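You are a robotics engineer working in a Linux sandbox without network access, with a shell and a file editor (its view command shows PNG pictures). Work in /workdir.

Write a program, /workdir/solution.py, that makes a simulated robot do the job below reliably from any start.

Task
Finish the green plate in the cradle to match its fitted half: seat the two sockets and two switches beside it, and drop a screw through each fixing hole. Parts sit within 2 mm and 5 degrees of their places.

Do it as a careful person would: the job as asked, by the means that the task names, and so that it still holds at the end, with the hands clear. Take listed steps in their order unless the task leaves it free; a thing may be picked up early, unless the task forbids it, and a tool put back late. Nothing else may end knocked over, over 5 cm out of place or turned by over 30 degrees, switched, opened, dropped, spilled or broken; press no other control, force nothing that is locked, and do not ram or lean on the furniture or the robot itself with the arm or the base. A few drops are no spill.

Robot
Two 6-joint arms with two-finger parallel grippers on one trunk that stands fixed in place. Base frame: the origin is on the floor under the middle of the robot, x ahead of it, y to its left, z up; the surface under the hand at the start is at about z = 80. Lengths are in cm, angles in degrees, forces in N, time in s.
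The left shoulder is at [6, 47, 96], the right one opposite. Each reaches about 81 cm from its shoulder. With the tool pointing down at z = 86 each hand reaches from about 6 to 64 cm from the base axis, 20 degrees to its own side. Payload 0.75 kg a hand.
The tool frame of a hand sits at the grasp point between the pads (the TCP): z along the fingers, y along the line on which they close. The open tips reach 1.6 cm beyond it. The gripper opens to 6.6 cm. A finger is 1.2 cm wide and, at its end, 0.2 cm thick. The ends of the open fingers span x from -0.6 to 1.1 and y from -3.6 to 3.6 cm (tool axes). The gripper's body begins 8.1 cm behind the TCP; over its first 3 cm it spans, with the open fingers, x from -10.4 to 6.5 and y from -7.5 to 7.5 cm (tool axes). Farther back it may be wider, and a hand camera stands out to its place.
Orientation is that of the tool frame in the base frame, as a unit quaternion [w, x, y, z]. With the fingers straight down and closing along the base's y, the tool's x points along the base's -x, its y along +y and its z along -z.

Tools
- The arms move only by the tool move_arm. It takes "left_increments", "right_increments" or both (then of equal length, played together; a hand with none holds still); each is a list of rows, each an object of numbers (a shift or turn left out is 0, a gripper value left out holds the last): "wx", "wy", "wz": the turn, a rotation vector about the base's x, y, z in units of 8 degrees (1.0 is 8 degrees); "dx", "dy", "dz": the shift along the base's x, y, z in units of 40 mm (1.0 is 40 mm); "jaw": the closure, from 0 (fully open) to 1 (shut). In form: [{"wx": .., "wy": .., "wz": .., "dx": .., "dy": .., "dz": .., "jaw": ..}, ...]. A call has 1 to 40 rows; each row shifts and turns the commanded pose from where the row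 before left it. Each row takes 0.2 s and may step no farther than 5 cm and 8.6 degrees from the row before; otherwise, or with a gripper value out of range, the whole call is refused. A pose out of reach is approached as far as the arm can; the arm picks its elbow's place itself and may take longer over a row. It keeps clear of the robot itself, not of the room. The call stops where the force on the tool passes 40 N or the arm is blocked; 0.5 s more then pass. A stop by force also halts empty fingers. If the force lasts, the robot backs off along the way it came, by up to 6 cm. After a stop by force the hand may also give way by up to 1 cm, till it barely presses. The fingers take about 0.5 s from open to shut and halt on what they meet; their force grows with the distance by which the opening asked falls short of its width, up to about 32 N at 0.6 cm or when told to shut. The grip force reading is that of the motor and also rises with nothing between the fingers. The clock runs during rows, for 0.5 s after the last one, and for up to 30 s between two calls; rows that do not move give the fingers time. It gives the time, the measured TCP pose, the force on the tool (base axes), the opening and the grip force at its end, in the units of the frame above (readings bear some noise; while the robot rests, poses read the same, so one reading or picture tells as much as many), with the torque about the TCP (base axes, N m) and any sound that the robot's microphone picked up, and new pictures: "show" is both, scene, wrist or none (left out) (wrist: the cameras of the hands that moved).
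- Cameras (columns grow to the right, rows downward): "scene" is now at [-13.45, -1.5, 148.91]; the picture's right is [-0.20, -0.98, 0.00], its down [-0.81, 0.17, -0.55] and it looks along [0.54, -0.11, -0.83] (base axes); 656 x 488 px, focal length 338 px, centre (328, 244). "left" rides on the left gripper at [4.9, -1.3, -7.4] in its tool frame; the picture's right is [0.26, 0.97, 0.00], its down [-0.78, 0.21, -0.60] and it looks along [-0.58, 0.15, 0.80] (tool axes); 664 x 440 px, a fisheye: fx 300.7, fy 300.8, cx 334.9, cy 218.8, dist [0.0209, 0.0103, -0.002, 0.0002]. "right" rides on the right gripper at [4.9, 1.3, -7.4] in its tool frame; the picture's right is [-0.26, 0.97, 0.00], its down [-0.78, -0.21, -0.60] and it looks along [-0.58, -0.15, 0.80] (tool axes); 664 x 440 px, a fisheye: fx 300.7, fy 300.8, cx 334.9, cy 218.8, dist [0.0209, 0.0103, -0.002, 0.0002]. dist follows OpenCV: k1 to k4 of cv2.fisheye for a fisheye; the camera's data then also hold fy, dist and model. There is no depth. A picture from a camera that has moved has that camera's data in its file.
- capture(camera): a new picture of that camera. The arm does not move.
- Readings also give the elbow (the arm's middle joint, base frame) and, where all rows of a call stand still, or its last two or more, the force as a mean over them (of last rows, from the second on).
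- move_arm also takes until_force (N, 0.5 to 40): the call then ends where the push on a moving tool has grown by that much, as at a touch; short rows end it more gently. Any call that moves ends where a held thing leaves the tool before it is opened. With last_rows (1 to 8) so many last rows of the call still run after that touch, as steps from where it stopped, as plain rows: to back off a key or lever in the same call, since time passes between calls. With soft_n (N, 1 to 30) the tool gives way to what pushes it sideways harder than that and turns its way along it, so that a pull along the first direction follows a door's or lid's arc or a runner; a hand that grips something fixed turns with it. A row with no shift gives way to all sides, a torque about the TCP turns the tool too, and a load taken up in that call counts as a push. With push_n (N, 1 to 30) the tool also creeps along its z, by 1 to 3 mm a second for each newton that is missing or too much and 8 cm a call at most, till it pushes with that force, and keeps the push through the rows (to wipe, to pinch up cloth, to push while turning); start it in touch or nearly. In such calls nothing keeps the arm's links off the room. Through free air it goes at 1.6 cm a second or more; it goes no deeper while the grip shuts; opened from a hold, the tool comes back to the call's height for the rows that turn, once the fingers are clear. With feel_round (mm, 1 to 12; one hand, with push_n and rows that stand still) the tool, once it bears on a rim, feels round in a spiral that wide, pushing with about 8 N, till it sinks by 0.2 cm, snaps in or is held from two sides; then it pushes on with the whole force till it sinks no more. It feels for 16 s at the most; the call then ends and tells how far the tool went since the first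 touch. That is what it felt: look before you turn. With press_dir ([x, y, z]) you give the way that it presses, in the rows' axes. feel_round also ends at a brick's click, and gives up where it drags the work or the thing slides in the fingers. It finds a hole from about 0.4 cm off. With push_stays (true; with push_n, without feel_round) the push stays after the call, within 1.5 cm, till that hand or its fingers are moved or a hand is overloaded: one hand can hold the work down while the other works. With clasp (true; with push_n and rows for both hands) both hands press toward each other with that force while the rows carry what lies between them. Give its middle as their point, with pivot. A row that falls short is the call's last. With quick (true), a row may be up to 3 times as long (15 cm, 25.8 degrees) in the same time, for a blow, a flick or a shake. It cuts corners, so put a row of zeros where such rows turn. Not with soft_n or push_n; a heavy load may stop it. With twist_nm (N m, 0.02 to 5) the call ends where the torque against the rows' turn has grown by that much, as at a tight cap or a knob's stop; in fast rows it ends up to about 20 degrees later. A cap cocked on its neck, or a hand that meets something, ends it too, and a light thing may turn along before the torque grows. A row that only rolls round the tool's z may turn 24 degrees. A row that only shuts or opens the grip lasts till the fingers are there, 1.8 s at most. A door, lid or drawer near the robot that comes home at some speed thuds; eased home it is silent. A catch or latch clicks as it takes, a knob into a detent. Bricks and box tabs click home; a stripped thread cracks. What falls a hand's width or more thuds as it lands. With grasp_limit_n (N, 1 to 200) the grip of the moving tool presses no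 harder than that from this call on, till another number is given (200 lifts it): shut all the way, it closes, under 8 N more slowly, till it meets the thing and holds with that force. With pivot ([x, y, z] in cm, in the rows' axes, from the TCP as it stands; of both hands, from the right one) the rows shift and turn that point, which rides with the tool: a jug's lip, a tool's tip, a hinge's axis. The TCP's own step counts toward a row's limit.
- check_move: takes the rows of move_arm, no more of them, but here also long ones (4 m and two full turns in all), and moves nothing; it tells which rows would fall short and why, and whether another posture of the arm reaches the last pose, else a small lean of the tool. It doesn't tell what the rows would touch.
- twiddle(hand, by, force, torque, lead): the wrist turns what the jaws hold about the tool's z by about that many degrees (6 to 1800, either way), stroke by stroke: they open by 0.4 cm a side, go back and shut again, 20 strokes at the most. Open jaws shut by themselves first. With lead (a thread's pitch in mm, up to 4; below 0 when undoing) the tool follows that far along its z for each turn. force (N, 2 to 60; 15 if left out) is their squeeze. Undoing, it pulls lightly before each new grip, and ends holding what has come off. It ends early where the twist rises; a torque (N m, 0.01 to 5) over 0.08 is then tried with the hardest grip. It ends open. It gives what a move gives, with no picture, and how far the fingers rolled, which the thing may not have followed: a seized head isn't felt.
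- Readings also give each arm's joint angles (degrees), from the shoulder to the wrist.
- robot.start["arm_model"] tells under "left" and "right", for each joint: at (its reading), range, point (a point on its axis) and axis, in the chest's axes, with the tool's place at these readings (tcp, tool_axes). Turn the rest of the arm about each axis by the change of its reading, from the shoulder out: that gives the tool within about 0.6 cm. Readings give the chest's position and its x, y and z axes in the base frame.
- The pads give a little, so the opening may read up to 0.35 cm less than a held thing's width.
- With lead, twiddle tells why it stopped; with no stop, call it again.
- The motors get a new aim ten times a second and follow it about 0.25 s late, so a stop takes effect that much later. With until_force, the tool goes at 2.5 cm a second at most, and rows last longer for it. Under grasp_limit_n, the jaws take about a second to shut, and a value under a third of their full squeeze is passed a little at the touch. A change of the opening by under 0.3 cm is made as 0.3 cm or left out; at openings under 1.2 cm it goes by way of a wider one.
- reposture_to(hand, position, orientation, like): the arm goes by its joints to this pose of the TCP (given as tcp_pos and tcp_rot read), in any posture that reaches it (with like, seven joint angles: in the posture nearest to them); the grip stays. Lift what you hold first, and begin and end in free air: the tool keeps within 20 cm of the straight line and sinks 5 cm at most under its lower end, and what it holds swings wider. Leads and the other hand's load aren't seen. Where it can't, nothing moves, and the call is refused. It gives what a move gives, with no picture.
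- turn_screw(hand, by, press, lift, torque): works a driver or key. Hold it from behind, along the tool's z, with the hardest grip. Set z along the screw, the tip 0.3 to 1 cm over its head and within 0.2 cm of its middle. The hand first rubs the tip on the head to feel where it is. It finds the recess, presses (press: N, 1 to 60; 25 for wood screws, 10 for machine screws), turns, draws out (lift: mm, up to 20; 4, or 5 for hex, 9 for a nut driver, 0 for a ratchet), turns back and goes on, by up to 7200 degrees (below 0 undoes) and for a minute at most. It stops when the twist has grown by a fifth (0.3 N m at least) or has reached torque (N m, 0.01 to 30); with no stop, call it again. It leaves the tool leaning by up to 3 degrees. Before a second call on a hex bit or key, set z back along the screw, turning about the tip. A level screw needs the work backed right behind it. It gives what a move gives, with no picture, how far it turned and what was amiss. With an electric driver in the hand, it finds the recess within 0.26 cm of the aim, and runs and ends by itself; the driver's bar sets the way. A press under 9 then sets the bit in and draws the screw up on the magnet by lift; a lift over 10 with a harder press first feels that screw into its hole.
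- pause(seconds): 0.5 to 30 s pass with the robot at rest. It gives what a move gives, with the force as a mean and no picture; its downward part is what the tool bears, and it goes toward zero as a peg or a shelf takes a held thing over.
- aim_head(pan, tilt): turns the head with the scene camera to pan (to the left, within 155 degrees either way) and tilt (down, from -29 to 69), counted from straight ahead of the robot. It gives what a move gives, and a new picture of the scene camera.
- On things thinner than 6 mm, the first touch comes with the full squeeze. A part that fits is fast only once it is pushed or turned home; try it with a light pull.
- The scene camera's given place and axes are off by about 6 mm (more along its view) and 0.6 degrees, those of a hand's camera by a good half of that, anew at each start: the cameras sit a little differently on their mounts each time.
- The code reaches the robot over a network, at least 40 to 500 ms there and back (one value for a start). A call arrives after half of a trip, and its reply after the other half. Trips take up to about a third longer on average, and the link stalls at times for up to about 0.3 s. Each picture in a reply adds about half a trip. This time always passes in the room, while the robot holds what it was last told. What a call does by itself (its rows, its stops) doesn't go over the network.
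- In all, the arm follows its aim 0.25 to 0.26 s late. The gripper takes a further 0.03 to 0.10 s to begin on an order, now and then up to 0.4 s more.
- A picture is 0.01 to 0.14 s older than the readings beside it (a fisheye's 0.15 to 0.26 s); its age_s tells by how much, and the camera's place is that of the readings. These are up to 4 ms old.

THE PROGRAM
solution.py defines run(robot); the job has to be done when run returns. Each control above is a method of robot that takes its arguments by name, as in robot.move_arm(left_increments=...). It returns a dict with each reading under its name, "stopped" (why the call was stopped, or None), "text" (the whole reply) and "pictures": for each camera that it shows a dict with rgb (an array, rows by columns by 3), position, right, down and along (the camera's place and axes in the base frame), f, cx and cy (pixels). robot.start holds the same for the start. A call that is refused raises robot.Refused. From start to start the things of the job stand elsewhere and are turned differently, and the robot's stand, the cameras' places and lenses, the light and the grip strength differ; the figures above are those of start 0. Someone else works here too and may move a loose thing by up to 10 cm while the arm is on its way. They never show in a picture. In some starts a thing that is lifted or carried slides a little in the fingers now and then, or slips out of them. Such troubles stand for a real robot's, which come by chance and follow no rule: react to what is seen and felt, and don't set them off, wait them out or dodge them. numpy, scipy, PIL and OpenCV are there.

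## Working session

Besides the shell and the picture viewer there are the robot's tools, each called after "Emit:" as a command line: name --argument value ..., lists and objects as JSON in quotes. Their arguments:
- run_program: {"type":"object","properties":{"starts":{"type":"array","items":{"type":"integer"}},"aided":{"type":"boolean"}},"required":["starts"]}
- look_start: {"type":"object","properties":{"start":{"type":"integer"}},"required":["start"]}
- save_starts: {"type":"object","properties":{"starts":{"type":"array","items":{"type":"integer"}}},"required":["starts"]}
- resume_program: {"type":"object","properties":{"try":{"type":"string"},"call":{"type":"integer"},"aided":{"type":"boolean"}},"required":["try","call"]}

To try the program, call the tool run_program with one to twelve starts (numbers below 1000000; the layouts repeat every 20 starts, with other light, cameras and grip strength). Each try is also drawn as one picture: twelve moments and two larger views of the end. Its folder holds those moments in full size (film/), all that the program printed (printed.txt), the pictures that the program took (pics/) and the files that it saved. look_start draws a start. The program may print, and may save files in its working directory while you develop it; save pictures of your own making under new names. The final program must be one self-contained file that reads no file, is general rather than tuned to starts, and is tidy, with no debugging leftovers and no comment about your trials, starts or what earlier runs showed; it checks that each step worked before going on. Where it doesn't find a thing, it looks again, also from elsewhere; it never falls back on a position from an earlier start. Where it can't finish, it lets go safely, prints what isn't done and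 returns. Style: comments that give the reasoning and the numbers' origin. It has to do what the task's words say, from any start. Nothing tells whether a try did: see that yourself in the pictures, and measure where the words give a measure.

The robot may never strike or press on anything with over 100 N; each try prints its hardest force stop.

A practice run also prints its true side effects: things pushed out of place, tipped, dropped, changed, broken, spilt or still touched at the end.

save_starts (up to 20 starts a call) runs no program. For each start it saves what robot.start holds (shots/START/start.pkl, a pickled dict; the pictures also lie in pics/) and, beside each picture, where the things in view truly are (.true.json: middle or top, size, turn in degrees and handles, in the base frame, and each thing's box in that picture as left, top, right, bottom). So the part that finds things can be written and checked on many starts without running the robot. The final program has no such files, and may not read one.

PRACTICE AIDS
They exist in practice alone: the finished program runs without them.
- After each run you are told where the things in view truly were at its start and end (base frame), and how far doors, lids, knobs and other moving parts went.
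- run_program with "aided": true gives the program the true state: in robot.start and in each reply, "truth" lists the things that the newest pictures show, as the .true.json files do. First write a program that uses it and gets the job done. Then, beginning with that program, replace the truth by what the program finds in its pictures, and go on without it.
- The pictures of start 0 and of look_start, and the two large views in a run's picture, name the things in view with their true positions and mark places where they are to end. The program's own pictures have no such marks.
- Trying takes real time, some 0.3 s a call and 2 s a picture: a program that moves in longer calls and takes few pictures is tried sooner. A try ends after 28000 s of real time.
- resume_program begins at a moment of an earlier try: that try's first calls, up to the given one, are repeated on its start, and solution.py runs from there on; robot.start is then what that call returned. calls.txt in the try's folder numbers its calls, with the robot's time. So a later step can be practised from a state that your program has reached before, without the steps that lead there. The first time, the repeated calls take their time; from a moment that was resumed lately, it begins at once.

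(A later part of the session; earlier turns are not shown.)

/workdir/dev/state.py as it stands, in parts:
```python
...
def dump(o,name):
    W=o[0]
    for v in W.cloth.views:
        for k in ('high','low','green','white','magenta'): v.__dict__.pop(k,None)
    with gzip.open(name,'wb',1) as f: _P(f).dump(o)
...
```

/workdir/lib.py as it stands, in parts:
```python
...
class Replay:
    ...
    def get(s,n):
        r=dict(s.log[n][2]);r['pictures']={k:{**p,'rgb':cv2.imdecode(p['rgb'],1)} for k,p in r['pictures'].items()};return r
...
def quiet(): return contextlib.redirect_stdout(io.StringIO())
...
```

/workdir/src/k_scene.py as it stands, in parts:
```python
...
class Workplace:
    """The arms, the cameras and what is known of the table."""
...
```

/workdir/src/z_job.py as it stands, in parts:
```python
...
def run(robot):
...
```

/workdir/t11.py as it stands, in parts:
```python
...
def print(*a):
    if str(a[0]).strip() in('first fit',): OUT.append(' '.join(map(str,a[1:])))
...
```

```bash
cd /workdir && cat src/p_spot_screws.py src/q_screws.py
```

```text
# ---------------------------------------------------------------- seeing screws

HEAD_RADIUS, SHANK_RADIUS = 0.28, 0.135
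SHANK = 1.7                      # from the middle of the head to the tip


class Screw:
    """A screw: the middle of its head, and the direction from there to its tip."""
    box = np.array([[-0.1, -0.2, -0.2], [SHANK, 0.2, 0.2]])

    def __init__(self, head, axis, score):
        self.head, self.axis, self.score = head, axis, score
        self.lying = axis[2] > -0.5
        across = unit(np.cross(Z + 1e-6 * X, axis))
        self.T = pose(np.column_stack([axis, across, np.cross(axis, across)]), head)
        self.middle, self.tip = head + 0.8 * axis, head + SHANK * axis


def balanced(inside, around):
    """A stencil that counts for a shape and as much against the band round it."""
    band = around & ~inside
    return [inside - band * inside.sum() / band.sum()]


def find_heads(views, centre, reach, cell, least):
    """Standing screws whose heads are on the centre's level. A domed head's outline lies 0.07 lower."""
    def stencil(points):
        radius = np.linalg.norm(points, axis=-1)
        return balanced(radius < HEAD_RADIUS, radius < 1.6 * HEAD_RADIUS)
    found = find_shape(views, lambda view: [view.steel], stencil, 0.48, centre, reach, centre[2] - 0.07, [0], cell, least)
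    return [Screw(T[:3, 3] + 0.07 * Z, -Z, score) for score, T in found]


def find_lying(views, centre, reach, floor, yaws, cell, least):
    """Steel shapes of a screw that lies on this floor. It rests on head and tip, 5 degrees aslant."""
    def stencil(points):
        return balanced(*(within(points, 0 * X, 1.8 + rim, 0.25 + rim) | within(points, -0.8 * X, 0.2 + rim, 0.52 + rim)
                          for rim in (0, 0.36)))
    found = find_shape(views, lambda view: [view.gleam], stencil, 1.2, centre, reach, floor + 0.22, yaws, cell, least)
    return [Screw(apply(T, (-0.8, 0, 0.06)), T[:3, :3] @ turn(Y, 5) @ X, score) for score, T in found]


def focused(views, screw, turns=(0, 180)):
    """The screw where the pictures agree best: a lying one by its turn, a standing one by its height."""
    if screw.lying:
        yaws = bearing(screw.axis) + np.add.outer(turns, range(-12, 13, 3)).ravel()
        return (find_lying(views, screw.middle, 0.4, screw.head[2] - HEAD_RADIUS, yaws, 0.03, 0) or [screw])[0]
    best = (find_heads(views, screw.head, 0.3, 0.03, 0) or [screw])[0]
    for step in (0.9, 0.9, 0.4, 0.2, 0.1, 0.05):
        near = [found for way in (Z, -Z) for found in find_heads(views, best.head + step * way, 0.1 + step, 0.03, 0.2)]
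        best = max([best] + near, key=lambda found: found.score)
    return best


def unhidden(views, *fixtures):
    """Copies of the views that leave out what the tops of these (pose, box) hide."""
    views = [copy.copy(view) for view in views]
    for view, (T, box) in itertools.product(views, fixtures):
        if T is not None:
            top = np.array([[*box[0, :2], box[1, 2]], box[1]])
            view.free = view.free * ~hull_mask(view.lens, box_corners(inv(view.T) @ T, top))
    return views


def spot_screws(views, place, centre, reach, least):
    """The loose screws in these pictures; they score 0.4 to 0.8. Tacks and the screws that hold
    block and cradle down look the same from above, but do not stand proud."""
    def on_table(screws, views):
        """The table goes on for 2.8 cm beyond the magenta, under a dark hem and a wooden strip."""
        return [focused(views, screw) for screw, inland in zip(screws, place.cloth.inland([one.middle for one in screws]))
                if inland > -2.2 and box_distance(screw.head, place.plate, CRADLE + [0 * Z, 5 * Z]) > 0]
    views, found = unhidden(views, *((place.plate, box) for box in CRADLE_PIECES[1:])), []
    for height in (SHANK, SHANK + 0.8, SHANK + 1.4):      # on the cloth, in one of the block's holes, on the block
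        found += on_table(find_heads(views, np.r_[centre[:2], TABLE + height], reach, 0.08, least - 0.02), views)
    for level, seen in ((BLOCK_TOP, views), (TABLE, unhidden(views, (place.block, BLOCK)))):
        lying = find_lying(seen, centre, reach, level, range(0, 360, 10), 0.08, least - 0.1)
        found += on_table([screw for screw in lying if place.floor(screw.head) == level], seen)
    screws = []
    for screw in sorted(found, key=lambda screw: -screw.score):
        height = screw.head[2] - place.floor(screw.head)
        proud = screw.lying or 0.4 < height < SHANK + 0.6
        if proud and height > SHANK:                      # a bright head looks wider, and so higher, than it is
            screw = (find_heads(views, screw.head + (SHANK - height) * Z, 0.4, 0.03, 0) or [screw])[0]
        in_clutter = apply(inv(place.plate), screw.head)[0] > place.OTHERS + 4
        if (proud and screw.score > (0.6 if in_clutter else least)
                and all(box_distance(screw.head, other.T, other.box) > 0.3 for other in screws)):
            screws.append(screw)
    return screws


def hole_state(view, plate, slot, x):
    """Whether a seated part's fixing hole is "empty" (a dark dot), "filled" (a grey disc as wide
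    as a head, not only as hole or shank) or has a screw "stuck" in it. None if it is hidden."""
    seat = plate @ pose(None, (0, slot[1], FLANGE))
    at = apply(fit_part(view, slot[0], seat, stiffness((0.1, 0.1, 0.001), (0.01, 0.01, 1)), (5, 3, 2))[0], x * X)
    ring = at + circle(0.3)
    if sample(view.free, view.project(ring)).min() < 1:
        return None
    across = unit(np.cross(Z, at - view.eye))
    steps = np.arange(-0.4, 0.41, 0.02)
    profile = np.max([darkness(view, at + np.outer(steps, across) + h * Z) for h in (0, 0.05, 0.1, 0.15, 0.2)], 0)
    width = np.ptp(steps[profile >= 0.35 * profile.max()])
    middle, around = darkness(view, [at])[0], darkness(view, ring).max()
    print("  state", slot[1], x, "middle", round(float(middle), 2), "around", round(float(around), 2), "width", round(width, 2))  #DEV
    if middle > 0.4 and around < 0.4 * middle:
        return "empty"
    return "filled" if width > 0.44 else "stuck"


def fit_held_screw(views, mount, screw):
    """The screw between the fingers, in the hand frame, from pictures with a socket behind it.

    It mirrors what is round it, so it is told only as the shape that is neither white nor
    strongly coloured in any picture; that also takes out the socket's holes and most shadow.
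    """
    view = copy.copy(views[0])
    view.T = mount
    fingers = finger_mask(view.lens, mount, view.opening)
    near = (np.linalg.norm(view.lens.pixels - view.project(screw.head), axis=-1) < 70) & ~fingers
    whites = [np.percentile(one.low[near], 85) for one in views]
    light = np.max([one.low / white for one, white in zip(views, whites)], 0)
    colour = np.max([(one.high - one.low) / white for one, white in zip(views, whites)], 0)
    light = np.float32(np.where(fingers, 1, blur(light, 0.5)))
    light /= cv2.morphologyEx(light, cv2.MORPH_CLOSE, disc(9)) + 0.01
    light = cv2.morphologyEx(light, cv2.MORPH_OPEN, np.ones((1, 7)))       # a lit shank is dark at its rims only
    solid = ramp(light, 0.9, 0.75) * ramp(blur(colour, 0.7), 0.28, 0.15)
    used = near & (np.abs(view.eye[1] + 10.5 * view.lens.all_rays @ mount[1, :3]) < 0.7)
    uv, solid = view.lens.pixels[used], 2 * solid[used] - 1

    def best_of(start, shifts, pitches, leans):
        across = unit(np.cross(Y, start.head - view.eye))
        found = []
        for shift, pitch, lean in itertools.product(shifts, pitches, leans):
            head = start.head + shift * across
            axis = unit(turn(Y, pitch) @ start.axis + np.radians(lean) * Y)
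            ends = np.array([head, head + (SHANK - SHANK_RADIUS) * axis])
            (a, b), scale = view.project(ends), view.lens.f[0] / np.linalg.norm(ends - view.eye, axis=1)
            along = np.clip((uv - a) @ (b - a) / ((b - a) @ (b - a) + 1e-9), 0, 1)
            shank = np.linalg.norm(uv - a - np.outer(along, b - a), axis=1) - SHANK_RADIUS * scale[1]
            flat = np.hypot(np.cos(np.radians(angle(axis, head - view.eye))), 0.5)
            cap = np.linalg.norm((uv - a) / (1, min(flat, 1)), axis=1) - HEAD_RADIUS * scale[0]
            score = ramp(np.minimum(shank, cap), 0.7, -0.7) @ solid
            found.append((score - 30 * np.linalg.norm(head - screw.head) - 0.1 * angle(axis, screw.axis), head, axis))
        score, head, axis = max(found, key=lambda match: match[0])
        return Screw(head, axis, score)
    rough = best_of(screw, (-0.4, -0.2, 0, 0.2, 0.4), range(-72, 73, 6), (-10, -5, 0, 5, 10))
    return best_of(rough, np.linspace(-0.15, 0.15, 11), range(-10, 11), (-3, -1.5, 0, 1.5, 3))


# ---------------------------------------------------------------- the screws

class ScrewWork:
    """Drops the screws in, with the right hand. A screw is held by its head, where it can
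    pivot about the closing line under a push of 1 to 2 N at its tip."""
    SLANT = 20                   # degrees toward the camera at which the tip shows clear of the fingers
    CARRY = FACE + 3.0           # the fingertips' height on the way

    def __init__(self, place):
        self.place, self.arm = place, place.right
        self.open = [(slot, x) for slot in SLOTS for x in (FIXING, -FIXING)]
        self.held = None                     # the screw that is held, in the hand frame
        self.lost = None                     # where a screw was missed, fell or was laid down
        self.missed = []                     # the places of all failed picks
        self.searches = 0

    @property
    def least(self):
        """The score from which a match counts; it sinks when the table has to be searched again."""
        return 0.35 - 0.025 * min(self.searches, 3)

    def spot(self, views):
        place = self.place
        place.screws = spot_screws(views, place, apply(place.plate, (-1, -21, 0)), 28, self.least)
        print("screws", [(round(float(s.score), 2), int(s.lying), s.head.round(1).tolist()) for s in place.screws])  #DEV

    def search(self):
        """Looks the table over anew, each time from other sides and a little farther."""
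        place, views = self.place, []
        self.searches += 1
        spread = 1 + 0.15 * min(self.searches, 3)
        for x, y in place.ROUND:
            target = apply(place.plate, (x if x < 0 else x * spread + 3, (y + 15) * spread - 15, TABLE - PLATE_TOP))
            view = place.visit(self.arm, target, 18, (0, 50, -50)[self.searches % 3])
            if view is not None and view.located:
                views.append(view)
                place.cloth.add(view)
        self.spot(views)

    def inspect(self, spot, reach):
        """Notes anew the screws round a spot, seen from three sides, as a screw gleams only toward some."""
        place = self.place
        views = [place.visit(self.arm, spot, 15, swing, slant) for swing, slant in ((70, 12), (0, 0), (-70, 12))]
        views = [view for view in views if view is not None]
        found = spot_screws(views, place, spot, reach, self.least) if views else []
        found = [screw for screw in found if np.linalg.norm((screw.middle - spot)[:2]) < reach]
        place.screws = [screw for screw in place.screws if np.linalg.norm((screw.middle - spot)[:2]) >= reach] + found
        print("inspect", place.robot.n, [(round(float(s.score), 2), int(s.lying), s.head.round(1).tolist()) for s in found])  #DEV
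        return found

    def next_screw(self):
        """The best screw to take: clear matches first, of those the standing ones, as they are in the way.
        A place where the fingers have come up empty twice waits till the table has been searched again."""
        place, inspected = self.place, []

        def misses(screw):
            return sum(np.linalg.norm(screw.middle - spot) < 0.6 for spot in self.missed)
        if self.lost is not None:
            spot, self.lost = self.lost, None
            inspected += self.inspect(np.r_[spot[:2], place.floor(spot)], 5)
        for searched in (False, True):
            while screws := [screw for screw in place.screws if misses(screw) < 2 + self.searches]:
                screw = min(screws, key=lambda screw: screw.lying + misses(screw) - screw.head[2] / 10 - min(screw.score, 0.5) * 20)
                if screw in inspected or (screw.score > 0.55 and not screw.lying):
                    return screw
                inspected += self.inspect(screw.middle, 3)
            if not searched:
                self.search()
        raise Trouble("no loose screw is in view")

    def grasps(self, screw, floor):
        """The ways to take a screw: cost, the hand's pose, its opening, and whether it gets the head.

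        A standing screw is taken from any side and at the slant that suits the hole, a lying one across
        its length with the fingertips on the table. Its shank or its two ends only serve to get it off a wall.
        """
        def low(R, at, gap):
            return pose(R, (*at[:2], max(at[2], floor + gap + 0.5 * abs(R[2, 0]) + 0.4 * abs(R[2, 1]))))
        outward = bearing(screw.head - self.arm.chain.shoulder)
        yaws = bearing(screw.axis) + np.array([0, 180]) if screw.lying else outward + np.arange(-150, 151, 15)
        for yaw, tilt, aside in itertools.product(yaws, range(-30, 31, 10), (0.1, 0.3, -0.25, 0.4, -0.42)):
            for variant in (0, 12, -12) if screw.lying else (0.55, 0.3):
                R = aimed(yaw, tilt)
                if screw.lying:
                    R = turn(screw.axis, variant) @ R
                    T = low(R, screw.head - aside * R[:, 0] - Z, 0.06)
                    cost = 0.3 * angle(R.T @ screw.axis, turn(Y, self.SLANT) @ Z)
                else:
                    T = low(R, screw.head - R @ (aside, 0, -variant), 0.18)
                    cost = abs(tilt + self.SLANT) + 15 * (tilt > 0) + abs(yaw - outward) / 15 + 60 * (0.55 - variant)
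                cost += 200 * max(0.2 + apply(inv(T), screw.head)[2], 0) + 200 * max(abs(aside) - 0.2, 0)
                yield from ((cost, T, 1.6, True), (cost + 8, T, 1.25, True))
            if screw.lying and abs(tilt) <= 10:
                for turned, at, opening in ((0, screw.head + 1.3 * screw.axis, 1.0), (90, screw.middle, 2.6)):
                    R = aimed(yaw + turned, tilt)
                    yield 120 + turned / 2 + 2 * abs(tilt) + 40 * abs(aside), low(R, at - aside * R[:, 0] - Z, 0.04), opening, False

    def choose_grasp(self, screw):
        """The best of those grasps, with a want of room counted in."""
        floor, least, best = self.place.floor(screw.head), np.inf, None
        for cost, T, opening, by_head in sorted(self.grasps(screw, floor), key=lambda grasp: grasp[0]):
            if cost > least:
                break
            room = self.place.clearance(T, opening, floor)
            cost += 150 * max(0.6 - room, 0) + 300 * max(0.25 - room, 0)
            if room > 0.02 and cost < least and all(self.arm.posture(shifted(T, h * Z)) is not None for h in (0, 4)):
                least, best = cost, (T, opening, by_head)
        if best is None:
            raise Trouble("the fingers have no room at a screw")
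        print("grasp", screw.head.round(2), screw.lying, "cost", round(least), best[1:], "axis", (best[0][:3, :3].T @ screw.axis).round(2), "room", round(self.place.clearance(*best[:2], floor), 2))  #DEV
        return best

    def pick(self, screw, other_end=True):
        """Takes a screw, and tells whether by its head."""
        place, arm = self.place, self.arm
        grasp, opening, by_head = self.choose_grasp(screw)
        arm.set_jaw(3.0)
        arm.travel(shifted(grasp, max(2.2, FACE + 0.6 - grasp[2, 3]) * Z), self.CARRY)
        view = place.look(arm)
        if screw.lying:
            seen = focused([view], screw, [0])
            seen = seen if seen.score > 0.4 and np.linalg.norm(seen.head - screw.head) < 0.18 else screw
        else:
            seen = next(iter(find_heads([view], screw.head, 0.4, 0.02, self.least - 0.1)), None)
            if seen is None or np.linalg.norm(seen.head - screw.head) > 0.35:
                raise Trouble("a screw is not where it was seen")
        print("  seen", round(float(seen.score), 2), (seen.head - screw.head).round(2))  #DEV
        grasp = shifted(grasp, seen.head - screw.head)
        # Beside a wall the fingers come down a little off it, and then go in along their edges.
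        entry = max((shifted(grasp, by * unit(grasp[:3, 0] * (1, 1, 0))) for by in (0, 0.3, -0.3)),
                    key=lambda T: min(round(place.clearance(T, opening, place.floor(screw.head)), 1), 0.3))
        arm.set_jaw(opening)
        arm.settle(shifted(entry, max(1.1, TABLE + 2.3 - grasp[2, 3]) * Z), (0.12, 0.12, 0.2), 0.5 * Z)
        if screw.lying:
            arm.settle(shifted(entry, 0.3 * Z), (0.12, 0.12, 0.15), 0.5 * Z)
            arm.line(shifted(grasp, 0.2 * Z), shifted(grasp, -0.1 * Z), pace=0.15, free=False)
        else:
            arm.settle(grasp, (0.13, 0.1, 0.1), 0.3 * Z, 4)
        # The full squeeze would flick a screw away that is not taken by its head; 2 mm short of its width give 10 N.
        arm.grip(0 if by_head else (1.8 if opening > 2 else 2 * SHANK_RADIUS) - 0.2, grasp_limit_n=200)
        hand = inv(arm.hand)
        self.held = Screw(apply(hand, seen.head) * (1, 0, 1), unit(hand[:3, :3] @ screw.axis * (1, 0, 1)), 0)
        print("  gripped", arm.opening, apply(hand, seen.head).round(2))  #DEV
        if by_head and arm.opening < 0.08:
            raise Trouble("the fingers missed a screw")
        if screw.lying and by_head and other_end and arm.opening < 0.3:
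            arm.release(opening)
            return self.pick(Screw(seen.head + 1.6 * unit(screw.axis * (1, 1, 0)), screw.axis * (-1, -1, 1), 0), False)
        arm.holds = screw
        arm.line(shifted(arm.hand, 2.0 * Z), pace=0.3, free=False)
        return self.holds_head()

    def holds_head(self):
        """The pads give a little: a head reads 0.43, the shank under 0.2."""
        return 0.3 < self.arm.opening < 0.65

    def slant(self):
        return np.degrees(np.arctan2(self.held.axis[0], self.held.axis[2]))

    def hangs_well(self):
        """At less slant the head hides the tip; at more the picture does not tell the slant."""
        return -3 < self.slant() < 29

    def straighten(self):
        """Pivots the held screw to the right slant against a side of the block.

        The hand tilts till the screw points down at the wood, and sets the tip on it. The head
        then swings up about the tip, so that this need not slide, while the hand tilts back.
        """
        place, arm, head = self.place, self.arm, self.held.head
        way = np.sign(self.slant() - self.SLANT)
        options = []
        for out, along, start in itertools.product((X, -X, Y, -Y), (0, 0.6, -0.6), (30, 40, 50, 58)):
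            if place.block is None:
                break
            tip = apply(place.block, (out + along * np.cross(Z, out)) * BLOCK[1] + SHANK_RADIUS * out - 0.6 * Z)
            out = place.block[:3, :3] @ out

            def at(off_plumb, slant):
                R = aimed(bearing(way * out), way * off_plumb - slant)
                return pose(R, tip + turn(np.cross(Z, out), off_plumb) @ Z * (SHANK - SHANK_RADIUS) - R @ head)
            # The arm gives way by as much as 6 degrees of the swing.
            swing = [at(*pair) for pair in np.linspace((start, self.slant()), (12, self.SLANT - 6 * way), 4)]
            path = [shifted(swing[0], 0.9 * out + 3 * Z), shifted(swing[0], 0.7 * out), *swing, shifted(swing[-1], out + 2.5 * Z)]
            near = min([np.linalg.norm((other.middle - tip - out)[:2]) for other in place.screws], default=9)
            if near > 2.5 and min(place.clearance(T, 0.5) for T in path) > 0.1:
                postures = [arm.posture(T) for T in path]
                if all(q is not None for q in postures):
                    strain = max(np.abs(q[3:] - (0, 1.2, 0)).sum() for q in postures)
                    options.append((strain + abs(along) + start / 20, path))
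        if not options:
            raise Trouble("there is no free side of the block to turn the screw against")
        path = min(options, key=lambda option: option[0])[1]
        print("  straighten from", round(self.slant()), "tilt", round(angle(path[2][:3, 2], -Z)), "at", apply(inv(place.block), path[2][:3, 3]).round(1), len(options))  #DEV
        arm.travel(path[0], self.CARRY)
        place.look(arm)
        arm.settle(path[1], (0.2, 0.3, 0.2), 0.5 * Z, 3)
        arm.line(*path[2:-1], pace=0.8, free=False)
        arm.line(path[-1], free=False)
        self.held = Screw(head, turn(Y, self.SLANT) @ Z, 0)

    def plumb(self, tip):
        """The hand's pose at which the held screw hangs plumb with its tip there."""
        R = aimed(bearing(tip - self.arm.chain.shoulder), -self.slant())
        R = cv2.Rodrigues(np.cross(R @ self.held.axis, -Z))[0] @ R
        return pose(R, tip - R @ self.held.tip)

    def measure(self, slot):
        """Measures how the screw sits in the fingers, before the face of the nearer socket."""
        place, arm, views = self.place, self.arm, []
        y = min((y for kind, y in SLOTS if kind == "socket"), key=lambda y: abs(y - slot[1]))
        for aside, distance in ((-0.45, 3.0), (0.45, 1.8)):
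            backdrop = apply(place.plate, (0.3, y + aside, FLANGE))
            T = self.plumb(backdrop)
            T = shifted(T, distance * unit((T @ arm.mount)[:3, 3] - backdrop))
            if views or np.linalg.norm(T[:3, 3] - arm.hand[:3, 3]) < 7:
                arm.line(T)
            else:
                arm.travel(T, self.CARRY)
            if not self.holds_head():
                raise Trouble("the screw has slipped")
            views.append(place.look(arm))
        before = self.held  #DEV
        self.held = fit_held_screw(views, arm.mount, self.held)
        print("  held", self.place.robot.n, self.held.head.round(2), "slant", round(self.slant(), 1), "lean", round(57 * self.held.axis[1], 1), "score", round(self.held.score), "tip moved", (self.held.tip - before.tip).round(2))  #DEV

    def insert(self, slot, x):
        """Pecks at the hole till the tip goes in, and tells whether it did.

        The rounded tip draws the loose part under it from 1.2 mm off. Each push goes only 3 mm
        beyond where the tip is (2 N), so that a miss hardly pivots the screw.
        """
        place, arm = self.place, self.arm
        seat = place.plate @ pose(None, (0, slot[1], FLANGE))
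        under = apply(seat, x * X)

        def tip():
            return apply(arm.hand, self.held.tip)
        arm.line(self.plumb(under + 1.3 * Z))
        view = place.look(arm)
        view.free = view.free * ~grown(hull_mask(view.lens, box_corners(inv(arm.mount) @ self.held.T, Screw.box)), 1)
        T, share, _ = fit_part(view, slot[0], seat, stiffness((0.1, 0.1, 0.001), (0.01, 0.01, 1)), (5, 3, 2))
        target = apply(T if share > 0.4 else seat, x * X)
        print("  hole", (target - under).round(2), round(share, 2))  #DEV
        for _ in range(2):
            arm.settle(self.plumb(target + 0.35 * Z), (0.08, 0.07, 0.15), 0.4 * Z, 4)
            arm.line(self.plumb(target - 0.25 * Z), pace=0.12, free=False)
            depth, gain = FACE - tip()[2], 1
            print("  peck", self.place.robot.n, (tip() - target).round(2))  #DEV
            while 0.03 < depth < 0.75 and gain > 0.07:
                aim = under if depth > 0.2 else target
                arm.line(self.plumb(aim - min(depth + 0.33, 0.95) * Z), pace=0.12, free=False)
                depth, gain = FACE - tip()[2], FACE - tip()[2] - depth
                print("    on", (tip() - target).round(2))  #DEV
            if depth > 0.72:
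                return True
            arm.line(shifted(arm.hand, (depth + 0.8) * Z), pace=0.3, free=False)
        return False

    def press_home(self, slot, x):
        """Taps a screw that has stuck on its way down with the shut fingers, by 2 N at a time."""
        arm = self.arm
        head = apply(self.place.plate, (x, slot[1], FLANGE + 0.25))
        T = pose(aimed(bearing(head - arm.chain.shoulder)), head)
        arm.set_jaw(0)
        arm.travel(shifted(T, 2.2 * Z), self.CARRY)
        arm.settle(shifted(T, 1.5 * Z), (0.15, 0.08, 0.2), 0.5 * Z)
        for _ in range(6):
            height = arm.hand[2, 3] - head[2]
            if height > 0.15:
                arm.line(shifted(T, (height - 0.35) * Z), pace=0.12, free=False)
        arm.release(3.0, 2.5)

    def review(self):
        """Looks at all holes once more: a screw that stands proud is pressed home, an empty hole is open again."""
        views = self.place.plate_views()
        for slot, x in itertools.product(SLOTS, (FIXING, -FIXING)):
            states = {hole_state(view, self.place.plate, slot, x) for view in views} - {None}
            if states == {"stuck"}:
                say("review: stuck", slot, x)  #DEV
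                self.press_home(slot, x)
            elif "empty" in states and "filled" not in states:
                say("review: empty", slot, x)  #DEV
                self.open.append((slot, x))

    def set_down(self):
        """Lays the held screw on a free spot, from which it can be taken anew."""
        place, arm = self.place, self.arm
        self.lost = place.free_spots(arm.holds, arm)[0]
        T = pose(aimed(bearing(self.lost - arm.chain.shoulder)), self.lost + 2.2 * Z)
        arm.travel(T, self.CARRY)
        arm.line(shifted(T, (TABLE + 0.15 - min(apply(T, self.held.tip)[2], T[2, 3])) * Z), pace=0.4, free=False)
        arm.release(3.0)

    def step(self):
        """Brings one screw into the next open hole, or into the open."""
        place, arm = self.place, self.arm
        screw = self.next_screw()
        place.screws.remove(screw)
        self.lost = screw.middle
        self.missed.append(screw.middle)
        if not self.pick(screw):
            return self.set_down()
        self.missed.pop()
        slot, x = self.open[0]
        for _ in range(6):
            if not self.hangs_well():
                self.straighten()
            self.measure(slot)
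            if self.hangs_well() and self.insert(slot, x):
                break
        else:
            self.open.append(self.open.pop(0))
            raise Trouble("a screw does not go into its hole")
        arm.release(1.6, 2.5)
        state = hole_state(place.look(arm), place.plate, slot, x)
        if state == "stuck":
            self.press_home(slot, x)
            state = hole_state(place.look(arm), place.plate, slot, x)
        if state == "empty":
            self.lost = arm.hand[:3, 3]
            raise Trouble("the screw is not in its hole")
        self.lost = None
        self.open.pop(0)
```

```bash
cd /workdir && cat src/z_job.py dev/rec.py dev/t_full.py lib.py vp.py ed.py
```

```text
# ---------------------------------------------------------------- the job

class Job:
    def __init__(self, robot):
        self.place = Workplace(robot)
        self.parts, self.screws = PartWork(self.place), ScrewWork(self.place)
        self.troubles = Trouble, robot.Refused
        self.surveyed = False

    def persist(self, step, left, allowed):
        """Repeats a step while something is left for it, unless it fails so often."""
        for _ in range(4 * allowed):
            if not left():
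                return
            checkpoint(self)  #DEV
            try:
                step()
            except self.troubles as trouble:
                say(self.place.robot.n, str(trouble)[-75:])  #DEV
                self.free_hands()
                allowed -= 1
                if allowed == 0:
                    raise
                print(f"Trying again: {trouble}.")
        if left():
            raise Trouble("the work does not get on")

    def free_hands(self):
        """Sets down what a hand still holds, and lifts the hands clear."""
        for arm in (self.place.left, self.place.right):
            if isinstance(arm.holds, Part):
                self.parts.lost = arm.hand[:3, 3]
            if arm.opening < 0.1:
                arm.holds = None
            rise = PLATE_TOP + 3 - arm.hand[2, 3]
            if arm.holds is None and arm.jaw > 0.9:
                arm.release(arm.opening + 1.2, max(rise, 0.5))
            elif rise > 0:
                arm.line(shifted(arm.hand, rise * Z), pace=0.7, free=False)
            try:
                if isinstance(arm.holds, Part):
                    self.parts.set_down(arm, arm.holds)
                elif arm.holds is not None:
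                    self.screws.set_down()
            except self.troubles as trouble:
                print(f"Letting go: {trouble}.")
                say(self.place.robot.n, "letting go", str(trouble)[-75:])  #DEV
                arm.release(arm.opening + 1.2)

    def survey(self):
        self.screws.spot(self.place.survey())
        self.surveyed = True

    def do(self):
        self.persist(self.survey, lambda: not self.surveyed, 3)
        self.persist(self.parts.step, lambda: self.place.empty, 10)
        for _ in range(3):
            self.persist(self.screws.step, lambda: self.screws.open, 12)
            self.screws.review()
            if not self.screws.open:
                return

    def finish(self):
        """Takes the hands away and tells what is not done."""
        place = self.place
        for arm in (place.right, place.left):
            try:
                place.park(arm)
            except self.troubles as trouble:
                print(f"The {arm.side} hand stays where it is: {trouble}.")
        if place.empty or self.screws.open:
            kinds = [kind for kind, _ in place.empty]
            print(f"Not done: {kinds.count('socket')} socket(s), {kinds.count('switch')} switch(es), {len(self.screws.open)} screw(s).")
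        else:
            print("All four parts are seated, with a screw in each fixing hole.")


def run(robot):
    job = Job(robot)
    try:
        job.do()
    except job.troubles as trouble:
        print(f"Giving up: {trouble}.")
        say("gave up", robot.n, trouble)  #DEV
    job.finish()
import pickle, time, traceback
np.set_printoptions(precision=3,suppress=True,linewidth=200)
class Recorder:
    def __init__(s,robot):
        s.r=robot;s.start=robot.start;s.Refused=robot.Refused;s.f=open('rec.pkl','wb');s.put('start',{},robot.start);s.truth=robot.start.get('truth',[]);s.n=0
    def put(s,name,kw,r):
        r=dict(r);r['pictures']={k:{**p,'rgb':cv2.imencode('.png',np.asarray(p['rgb'],np.uint8),[cv2.IMWRITE_PNG_COMPRESSION,1])[1]} for k,p in r.get('pictures',{}).items()}
        pickle.dump((name,kw,r),s.f);s.f.flush()
    def __getattr__(s,name):
        def f(**kw):
            r=getattr(s.r,name)(**kw);s.n+=1;s.put(name,kw,r);s.truth=r.get('truth',[]);return r
        return f
_run=run
def run(robot):
    if type(robot).__name__=='Replay': return main(robot)
    R=Recorder(robot);t=time.process_time()
    try: main(R)
    except Exception: traceback.print_exc()
    finally:
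        import resource
        print('cpu',round(time.process_time()-t),'MB',resource.getrusage(0).ru_maxrss>>10)
import builtins
_LOG=open('log.txt','w')
def print(*a,**k):
    builtins.print(*a,**k,file=_LOG,flush=True)
say=builtins.print
def checkpoint(job):
    global J;J=job
    R=J.place.robot
    print('=====',R.n,len(J.place.empty),len(J.screws.open))
    if CKPT and type(R).__name__=='Replay' and R.n in CKPT: dump((J.place,J),f'/workdir/st/{R.name}_{R.n}.pkl')
CKPT=globals().get('CKPT',())
def verdict(J):
    R=J.place.robot;W=J.place
    W.overview(apply(W.plate,-10*Y));T=list(R.truth)
    W.right.set_jaw(6.6);W.right.travel(W.lookout(W.right,apply(W.plate,-7*Y),15),W.HIGH);W.picture(W.right);T+=R.truth
    W.right.travel(W.lookout(W.right,apply(W.plate,(2,-2,0)),15),W.HIGH);W.picture(W.right);T+=R.truth
    pl=[t for t in T if t['name']=='half-fitted plate'][0];P=inv(pose(turn(Z,pl['yaw']+90),[*pl['centre'][:2],PLATE_TOP]))
    bad=[]
    for kind,y in SLOTS:
        ok=[t for t in T if kind in t['name'] and np.abs(apply(P,t['centre'])-(0,y,-.55 if kind=='socket' else -.37)).max()<.21 and t['tilt']<4 and abs((t['yaw']-pl['yaw']+90)%(360 if kind=='socket' else 180)-90)<5]
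        if not ok: bad.append((kind,y))
        for x in (FIXING,-FIXING):
            s=[apply(P,t['centre'])[2].round(2) for t in T if t['name']=='fixing screw' and np.abs(apply(P,t['centre'])[:2]-(x,y)).max()<.3]
            print('screw',kind,y,x,s)
            if not s or s[0]>-.1: bad.append((x,y,s[:1]))
    say('VERDICT','OK' if not bad else (len(bad),bad[:2]))
def main(robot):
    globals().get('_run',run)(robot)
    if robot.truth: verdict(J)
import glob,pickle,time,sys,os
for _f in sorted(glob.glob('/workdir/src/*.py')): exec(compile(open(_f).read(),_f,'exec'))
np.set_printoptions(precision=3,suppress=True,linewidth=200)
def save(n,im): cv2.imwrite(n,np.clip(im,0,255).astype(np.uint8)[...,::-1] if im.ndim==3 else np.clip(im,0,255).astype(np.uint8))
def d6(d): return np.r_[d[:3],np.degrees(d[3:])].round(2)
def ortho(v,x0,x1,y0,y1,z,c):
    g=np.dstack(np.meshgrid(np.arange(y0,y1,c),np.arange(x0,x1,c)))
    return sample(v.rgb,v.project(np.dstack([g[...,1],g[...,0],np.full(g.shape[:2],z)])))
def cal(n=47):
    L=pickle.load(open('runs/006_start0/log.pkl','rb'))[:n]
    lens={s:Lens([d for d in L if d['side']==s][0]['pictures'][s]) for s in ('left','right')}
    V=[]
    for d,T in zip(L,pickle.load(open('cal/T.pkl','rb'))):
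        v=View(d['pictures'][d['side']],lens[d['side']]);v.T=T;v.d=d;v.pattern,v.is_cloth=cloth_pattern(v);V.append(v)
    return V
def grid(im,x0,y0,c,step=1):
    im=np.ascontiguousarray(im)
    for k in range(-100,100,step):
        u=int(round((k-y0)/c));v=int(round((k-x0)/c))
        if 0<=u<im.shape[1]: im[:8,u]=0;cv2.putText(im,str(k),(u+2,18),0,.35,(0,0,0))
        if 0<=v<im.shape[0]: im[v,:8]=0;cv2.putText(im,str(k),(9,v+4),0,.35,(0,0,0))
    return im
def tiles(items,cols,size=400,out='m.png'):
    T=[]
    for it in items:
        im,(u,v),r=it[:3]
        M=np.array([[2*r/size,0,u-r+r/size],[0,2*r/size,v-r+r/size]])
        t=cv2.warpAffine(np.asarray(im,np.float32),M,(size,size),flags=cv2.INTER_CUBIC|cv2.WARP_INVERSE_MAP)
        if t.ndim==2: t=np.dstack([t]*3)
        t=np.ascontiguousarray(np.clip(t,0,255).astype(np.uint8))
        if len(it)>3: cv2.putText(t,str(it[3]),(3,14),0,.5,(0,0,0),3);cv2.putText(t,str(it[3]),(3,14),0,.5,(255,255,0))
        for pts,col in zip(it[4:],[(255,0,0),(0,0,255),(0,255,255)]):
            for p in np.reshape(pts,(-1,2)):
                q=(p-[u-r,v-r])*size/(2*r)-.5
                if np.abs(q).max()<5000: cv2.circle(t,(int(q[0]*16),int(q[1]*16)),20,col,-1,cv2.LINE_AA,4)
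        T.append(t)
    while len(T)%cols: T.append(T[0]*0)
    save(out,np.vstack([np.hstack(T[i:i+cols]) for i in range(0,len(T),cols)]))
from scipy.optimize import least_squares
def fitpar(model,x,views,reaches=(5,3,2,2),f=.4):
    """model(x,view)-> list of (image,world outline,contrast,free)"""
    x=np.array(x,float)
    for r in reaches:
        M=[[find_edges(v,im,o,r,c,fr) for im,o,c,fr in model(x,v)] for v in views]
        def res(x):
            return np.concatenate([((m[0]-v.project(o[:,0]))*m[1]).sum(1)[m[3]] for v,Ms in zip(views,M) for m,(im,o,c,fr) in zip(Ms,model(x,v))])
        s=least_squares(res,x,loss='cauchy',f_scale=f,max_nfev=10);x=s.x
    print('n',len(s.fun),'med',np.median(np.abs(s.fun)))
    return x
def tool(d,s):
    q=d[s+'_tcp_rot'];return pose(Rotation.from_quat([*q[1:],q[0]]).as_matrix(),d[s+'_tcp_pos'])
def readlog(f):
    f=open(f,'rb');L=[]
    try:
        while 1: L.append(pickle.load(f))
    except Exception: pass
    return L[0] if isinstance(L[0],list) else L
class Done(BaseException): pass
class Replay:
    replaying=True
    class Refused(Exception): pass
    def __init__(s,d):
        s.log=readlog(sorted(glob.glob(f'/workdir/runs/{d}*/rec.pkl'))[0]);s.name=d;s.n=0;s.start=s.get(0);s.truth=s.start.get('truth',[])
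    def get(s,n):
        r=dict(s.log[n][2]);r['pictures']={k:{**p,'rgb':cv2.imdecode(p['rgb'],1)} for k,p in r['pictures'].items()};return r
    def __getattr__(s,name):
        def f(**kw):
            s.n+=1
            if s.n>=len(s.log) or s.log[s.n][0]!=name: raise Done(f'{s.n} {name}')
            r=s.get(s.n);s.truth=r.get('truth',[]);return r
        return f
import io,contextlib
def truths(R,name,upto=None):
    T=[]
    for n,k,r in R.log[:upto]:
        for t in r.get('truth',[]):
            if t['name']==name and all(np.linalg.norm(np.subtract(t['centre'],u['centre']))>.4 for u in T): T.append(t)
    return T
def quiet(): return contextlib.redirect_stdout(io.StringIO())
def sight_tile(view,T,S,label,r=120,c=None):
    good,bad=[],[]
    for v,im,o,con,fr in S:
        o=placed(T,o);uv,ac,seen,found=find_edges(v,im,o,2,con,fr);p=v.project(o[:,0]);ok=found&(np.linalg.norm(uv-p,axis=1)<1)
        good+=list(p[ok]);bad+=list(p[seen&~ok])
    return (view.rgb,view.project(T[None,:3,3])[0] if c is None else c,r,label,bad,good)
def play(d,tail,hook=None):
    R=Replay(d);g=globals();g['R']=R;exec(open(tail).read(),g)
    try:
        with open('/tmp/log.txt','w') as f,contextlib.redirect_stdout(f): main(R)
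    except (Done,Trouble) as e: print('end',repr(e))
say=lambda *a:print(*a,file=sys.stderr)
def surveyed(d):
    global R,J,W
    R=Replay(d);J=Job(R);W=J.place
    with quiet(): V=W.survey();J.screws.spot(V)
    return V
# vp.py run n[:u,v,r] ... : shows pictures of calls
exec(open('lib.py').read())
I=[]
for a in sys.argv[1:]:
    if 'start' in a: R=Replay(a);continue
    n,*w=a.split(':');r=R.get(int(n));p=list(r['pictures'].values())[0]['rgb']
    u,v,rad=map(int,w[0].split(',')) if w else (332,220,260)
    I.append((p,(u,v),rad,n))
    print(n,[(t['name'][-6:],t['centre'],t['tilt']) for t in r.get('truth',[]) if t['name'] in('piano switch','six amp socket','fixing screw') and t['tilt']>3])
tiles(I,min(len(I),3),480)
def sub(f,old,new,n=1):
    f='/workdir/src/'+f+'.py' if '/' not in f else f
    s=open(f).read()
    assert s.count(old)>=1,('missing',f,old[:60])
    assert n==0 or s.count(old)==n,('count',s.count(old),old[:60])
    open(f,'w').write(s.replace(old,new))
def cut(f,a,b,new):
    f='/workdir/src/'+f+'.py' if '/' not in f else f
    s=open(f).read();i=s.index(a);j=len(s) if b is None else s.index(b,i+1)
    open(f,'w').write(s[:i]+new+s[j:])
```

```bash
cd /workdir && for s in 85 86 88 91; do echo == $s; grep -n -E "state|look" runs/022_start$s/log.txt | grep -B1 -E "state" | grep -v '^--' | cut -c1-100 | tail -36; done
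```

```text
== 85
168:   look 196 right True 35 1.0 [ 0.04  0.01 -0.02]
169:  state -2.33 2.3 middle 0.21 around 0.2 width 0.6
188:   look 218 right True 40 1.0 [0.   0.   0.01]
189:  state -2.33 -2.3 middle 0.16 around 0.25 width 0.56
207:   look 239 right True 48 1.0 [-0.01 -0.    0.  ]
208:  state -5.85 2.3 middle 0.35 around 0.24 width 0.58
228:   look 262 right True 46 0.98 [-0.01  0.02  0.01]
229:  state -5.85 -2.3 middle 0.21 around 0.19 width 0.56
247:   look 283 right True 40 0.98 [-0.03 -0.02  0.  ]
248:  state -8.11 2.3 middle 0.14 around 0.25 width 0.64
270:   look 308 right True 49 0.92 [-0.   -0.02 -0.03]
271:  state -8.11 -2.3 middle 0.15 around 0.27 width 0.58
293:   look 333 right True 50 1.0 [0.03 0.02 0.02]
294:  state -11.63 2.3 middle 0.09 around 0.22 width 0.62
325:   look 375 right True 50 0.96 [ 0.   -0.01 -0.01]
326:  state -11.63 -2.3 middle 0.07 around 0.21 width 0.58
328:   look 379 right True 97 0.99 [ 0.01 -0.    0.02]
329:  state -2.33 2.3 middle 0.41 around 0.14 width 0.54
330:  state -2.33 -2.3 middle 0.32 around 0.25 width 0.56
331:  state -2.33 -2.3 middle 0.31 around 0.3 width 0.5
332:  state -5.85 2.3 middle 0.38 around 0.2 width 0.56
333:  state -5.85 -2.3 middle 0.3 around 0.2 width 0.58
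334:  state -5.85 -2.3 middle 0.31 around 0.2 width 0.58
335:  state -8.11 2.3 middle 0.29 around 0.21 width 0.56
336:  state -8.11 2.3 middle 0.45 around 0.18 width 0.46
337:  state -8.11 -2.3 middle 0.15 around 0.22 width 0.64
338:  state -8.11 -2.3 middle 0.35 around 0.2 width 0.62
339:  state -11.63 2.3 middle 0.25 around 0.17 width 0.52
340:  state -11.63 2.3 middle 0.33 around 0.15 width 0.58
341:  state -11.63 -2.3 middle 0.08 around 0.21 width 0.54
342:  state -11.63 -2.3 middle 0.41 around 0.18 width 0.5
== 86
155:   look 178 right True 33 0.94 [-0.09  0.04  0.  ]
156:  state -2.33 2.3 middle 0.28 around 0.25 width 0.52
176:   look 201 right True 32 0.94 [-0.   -0.01 -0.01]
177:  state -2.33 -2.3 middle 0.19 around 0.22 width 0.46
198:   look 225 right True 25 0.96 [0.08 0.1  0.  ]
199:  state -5.85 2.3 middle 0.2 around 0.19 width 0.56
221:   look 250 right True 32 0.97 [-0.08 -0.05 -0.02]
222:  state -5.85 -2.3 middle 0.15 around 0.23 width 0.5
240:   look 271 right True 35 1.0 [-0.03 -0.06 -0.03]
241:  state -8.11 2.3 middle 0.3 around 0.21 width 0.6
261:   look 294 right True 37 0.97 [ 0.02 -0.01 -0.02]
262:  state -8.11 -2.3 middle 0.06 around 0.1 width 0.44
340:   look 396 right True 46 0.96 [-0.08 -0.03  0.  ]
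341:  state -11.63 2.3 middle 0.24 around 0.23 width 0.62
367:   look 429 right True 61 0.98 [-0.01 -0.    0.01]
368:  state -11.63 -2.3 middle 0.19 around 0.16 width 0.58
370:   look 433 right True 92 1.0 [-0.   -0.05  0.04]
371:  state -2.33 2.3 middle 0.33 around 0.16 width 0.52
372:  state -2.33 -2.3 middle 0.37 around 0.16 width 0.56
373:  state -2.33 -2.3 middle 0.22 around 0.2 width 0.48
374:  state -5.85 2.3 middle 0.22 around 0.08 width 0.54
375:  state -5.85 -2.3 middle 0.24 around 0.06 width 0.46
376:  state -5.85 -2.3 middle 0.17 around 0.08 width 0.52
377:  state -8.11 2.3 middle 0.18 around 0.07 width 0.42
378:  state -8.11 2.3 middle 0.28 around 0.07 width 0.42
380:  state -8.11 -2.3 middle 0.06 around 0.17 width 0.36
381:  state -8.11 -2.3 middle 0.24 around 0.16 width 0.56
382:  state -11.63 2.3 middle 0.13 around 0.13 width 0.46
383:  state -11.63 2.3 middle 0.19 around 0.1 width 0.44
384:  state -11.63 -2.3 middle 0.02 around 0.11 width 0.42
385:  state -11.63 -2.3 middle 0.06 around 0.11 width 0.38
== 88
266:   look 291 right True 36 1.0 [-0.01 -0.03 -0.01]
267:  state -2.33 2.3 middle 0.23 around 0.36 width 0.54
288:   look 315 right True 48 1.0 [-0.01  0.04  0.06]
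289:  state -2.33 -2.3 middle 0.26 around 0.32 width 0.5
306:   look 335 right True 35 1.0 [-0.04 -0.04 -0.01]
307:  state -5.85 2.3 middle 0.27 around 0.35 width 0.54
329:   look 360 right True 47 0.98 [ 0.02 -0.01  0.04]
330:  state -5.85 -2.3 middle 0.16 around 0.27 width 0.44
353:   look 386 right True 37 1.0 [-0.02  0.   -0.04]
354:  state -8.11 2.3 middle 0.16 around 0.32 width 0.56
373:   look 408 right True 56 1.0 [-0.01  0.01  0.01]
374:  state -8.11 -2.3 middle 0.11 around 0.27 width 0.48
411:   look 456 right True 52 0.98 [0.06 0.04 0.02]
412:  state -11.63 2.3 middle 0.1 around 0.38 width 0.54
460:   look 525 right True 76 0.99 [-0.02 -0.01 -0.01]
461:  state -11.63 -2.3 middle 0.24 around 0.21 width 0.56
463:   look 529 right True 84 0.99 [ 0.01  0.01 -0.03]
464:  state -2.33 2.3 middle 0.3 around 0.24 width 0.5
465:  state -2.33 -2.3 middle 0.39 around 0.25 width 0.46
466:  state -2.33 -2.3 middle 0.32 around 0.39 width 0.5
467:  state -5.85 2.3 middle 0.25 around 0.18 width 0.6
468:  state -5.85 2.3 middle 0.36 around 0.22 width 0.5
469:  state -5.85 -2.3 middle 0.43 around 0.27 width 0.52
470:  state -5.85 -2.3 middle 0.42 around 0.3 width 0.5
471:  state -8.11 2.3 middle 0.17 around 0.13 width 0.64
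472:  state -8.11 2.3 middle 0.29 around 0.22 width 0.54
473:  state -8.11 -2.3 middle 0.32 around 0.4 width 0.5
474:  state -8.11 -2.3 middle 0.41 around 0.3 width 0.46
475:  state -11.63 2.3 middle 0.09 around 0.24 width 0.54
476:  state -11.63 2.3 middle 0.13 around 0.23 width 0.58
477:  state -11.63 -2.3 middle 0.45 around 0.15 width 0.5
== 91
166:   look 188 right True 42 1.0 [-0.07 -0.    0.  ]
167:  state -2.33 2.3 middle 0.43 around 0.3 width 0.5
187:   look 211 right True 46 1.0 [ 0.01 -0.   -0.02]
188:  state -2.33 -2.3 middle 0.24 around 0.19 width 0.48
208:   look 234 right True 37 1.0 [ 0.    0.01 -0.04]
209:  state -5.85 2.3 middle 0.28 around 0.22 width 0.56
229:   look 257 right True 43 1.0 [ 0.02 -0.02 -0.  ]
230:  state -5.85 -2.3 middle 0.14 around 0.12 width 0.44
247:   look 277 right True 40 1.0 [-0.05 -0.06 -0.  ]
248:  state -8.11 2.3 middle 0.24 around 0.31 width 0.56
268:   look 300 right True 46 1.0 [-0.03  0.04 -0.01]
269:  state -8.11 -2.3 middle 0.04 around 0.2 width 0.48
288:   look 322 right True 53 1.0 [0.   0.04 0.01]
289:  state -11.63 2.3 middle 0.25 around 0.22 width 0.48
330:   look 379 right True 58 0.98 [-0.01 -0.01 -0.02]
331:  state -11.63 -2.3 middle 0.09 around 0.16 width 0.5
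333:   look 383 right True 103 1.0 [0.05 0.02 0.01]
334:  state -2.33 2.3 middle 0.27 around 0.18 width 0.48
335:  state -2.33 -2.3 middle 0.28 around 0.17 width 0.62
336:  state -2.33 -2.3 middle 0.29 around 0.25 width 0.52
337:  state -5.85 2.3 middle 0.17 around 0.05 width 0.52
338:  state -5.85 -2.3 middle 0.2 around 0.15 width 0.44
339:  state -5.85 -2.3 middle 0.35 around 0.16 width 0.48
340:  state -8.11 2.3 middle 0.16 around 0.17 width 0.52
341:  state -8.11 2.3 middle 0.26 around 0.22 width 0.5
342:  state -8.11 -2.3 middle 0.12 around 0.17 width 0.42
343:  state -8.11 -2.3 middle 0.25 around 0.21 width 0.58
344:  state -11.63 2.3 middle 0.08 around 0.12 width 0.42
345:  state -11.63 2.3 middle 0.23 around 0.12 width 0.4
351:  state -11.63 -2.3 middle 0.09 around 0.13 width 0.58
```

```bash
cd /workdir && nproc && free -g | head -2 && cp -r src st/src_022 && cat > hs.py <<'EOF'
# collects the views used for hole_state: hs.py run srcdir
import sys
src=open('lib.py').read().replace("/workdir/src/",sys.argv[2]+"/")
exec(src)
D=[];_hs=hole_state
def hole_state(view,plate,slot,x):
    if not D or D[-1]['id']!=id(view):
        if not any(d['id']==id(view) and d['n']>R.n-3 for d in D):
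            n=[k for k in range(R.n,R.n-30,-1) if R.log[k][0]=='capture' and np.array_equal(R.get(k)['pictures']['right']['rgb'],view.rgb)][0]
            D.append(dict(id=id(view),n=n,pic=R.get(n)['pictures']['right'],T=view.T,free=view.free>0,plate=plate,truth=R.log[n][2]['truth'],open=list(J.screws.open)))
    return _hs(view,plate,slot,x)
d=sys.argv[1]
R=Replay(d)
def checkpoint(job):
    global J;J=job
try:
    with quiet(): run(R)
except Done as e: print('end',e)
pickle.dump(D,open(f'st/hs_{d}.pkl','wb'));print(d,len(D))
EOF
time (ls runs | grep -E '^022_' | xargs -P 4 -I{} sh -c 'OMP_NUM_THREADS=1 python3 hs.py {} /workdir/st/src_022 2>&1 | tail -2')
```

```text
2
               total        used        free      shared  buff/cache   available
Mem:               3           0           3           0           0           3
review: stuck ('socket', -11.63) 2.3
022_start91 10
review: stuck ('socket', -11.63) -2.3
022_start86 16
022_start92 8
gave up 684 the fingers missed a screw
022_start85 10
76 the right arm stopped in row 10 (right hand): the held thing left the tool
022_start93 10
gave up 793 the fingers have no room at a screw
022_start88 5
022_start95 3
022_start99 8
real	5m52.064s
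user	11m9.165s
sys	0m9.871s
```

```bash
cd /workdir && cat >> dev/t_full.py <<'EOF'
_look=Workplace.look;_LK=open('looks.pkl','wb')
def _logged(self,arm):
    v=_look(self,arm)
    pickle.dump(dict(n=self.robot.n,side=arm.side,T=v.T,opening=v.opening,mount=arm.mount,plate=self.plate,block=self.block,located=v.located,open=list(J.screws.open),empty=list(self.empty),holds=arm.holds is not None),_LK);_LK.flush()
    return v
Workplace.look=_logged
EOF
cat > hs.py <<'EOF'
# rebuilds looks.pkl by replay: hs.py run srcdir
import sys
exec(open('lib.py').read().replace("/workdir/src/",sys.argv[2]+"/"))
d=sys.argv[1]
s=open('dev/t_full.py').read();s=s[s.index('_look='):].replace("'looks.pkl'",repr(f'runs/{d}/looks.pkl'));exec(s)
R=Replay(d)
def checkpoint(job):
    global J;J=job
try:
    with quiet(): run(R)
except Done as e: print('end',e)
print(d,R.n,len(R.log))
EOF
rm st/hs_*; ls st/src_021 | head -3; (ls runs | grep -E '^022_' | xargs -P 2 -I{} sh -c 'OMP_NUM_THREADS=1 python3 hs.py {} /workdir/st/src_022 2>&1 | tail -1') > /tmp/a.txt 2>&1;  cat /tmp/a.txt
```

```text
a_head.py
b_geom.py
c_cloth.py
022_start86 457 463
022_start85 685 691
022_start91 398 404
022_start88 794 800
022_start92 451 457
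022_start93 477 483
022_start95 357 363
022_start99 370 376
```

```bash
cd /workdir && (ls runs | grep -E '^021_' | xargs -P 2 -I{} sh -c 'OMP_NUM_THREADS=1 python3 hs.py {} /workdir/st/src_021 2>&1 | tail -1') > /tmp/a.txt 2>&1;  cat /tmp/a.txt; df -h /workdir | tail -1
```

```text
021_start63 450 454
021_start61 452 456
021_start67 420 424
021_start64 634 638
021_start69 415 419
021_start70 456 460
021_start77 471 475
021_start79 308 312
/dev/vda        252G  6.6G   75G   9% /
```

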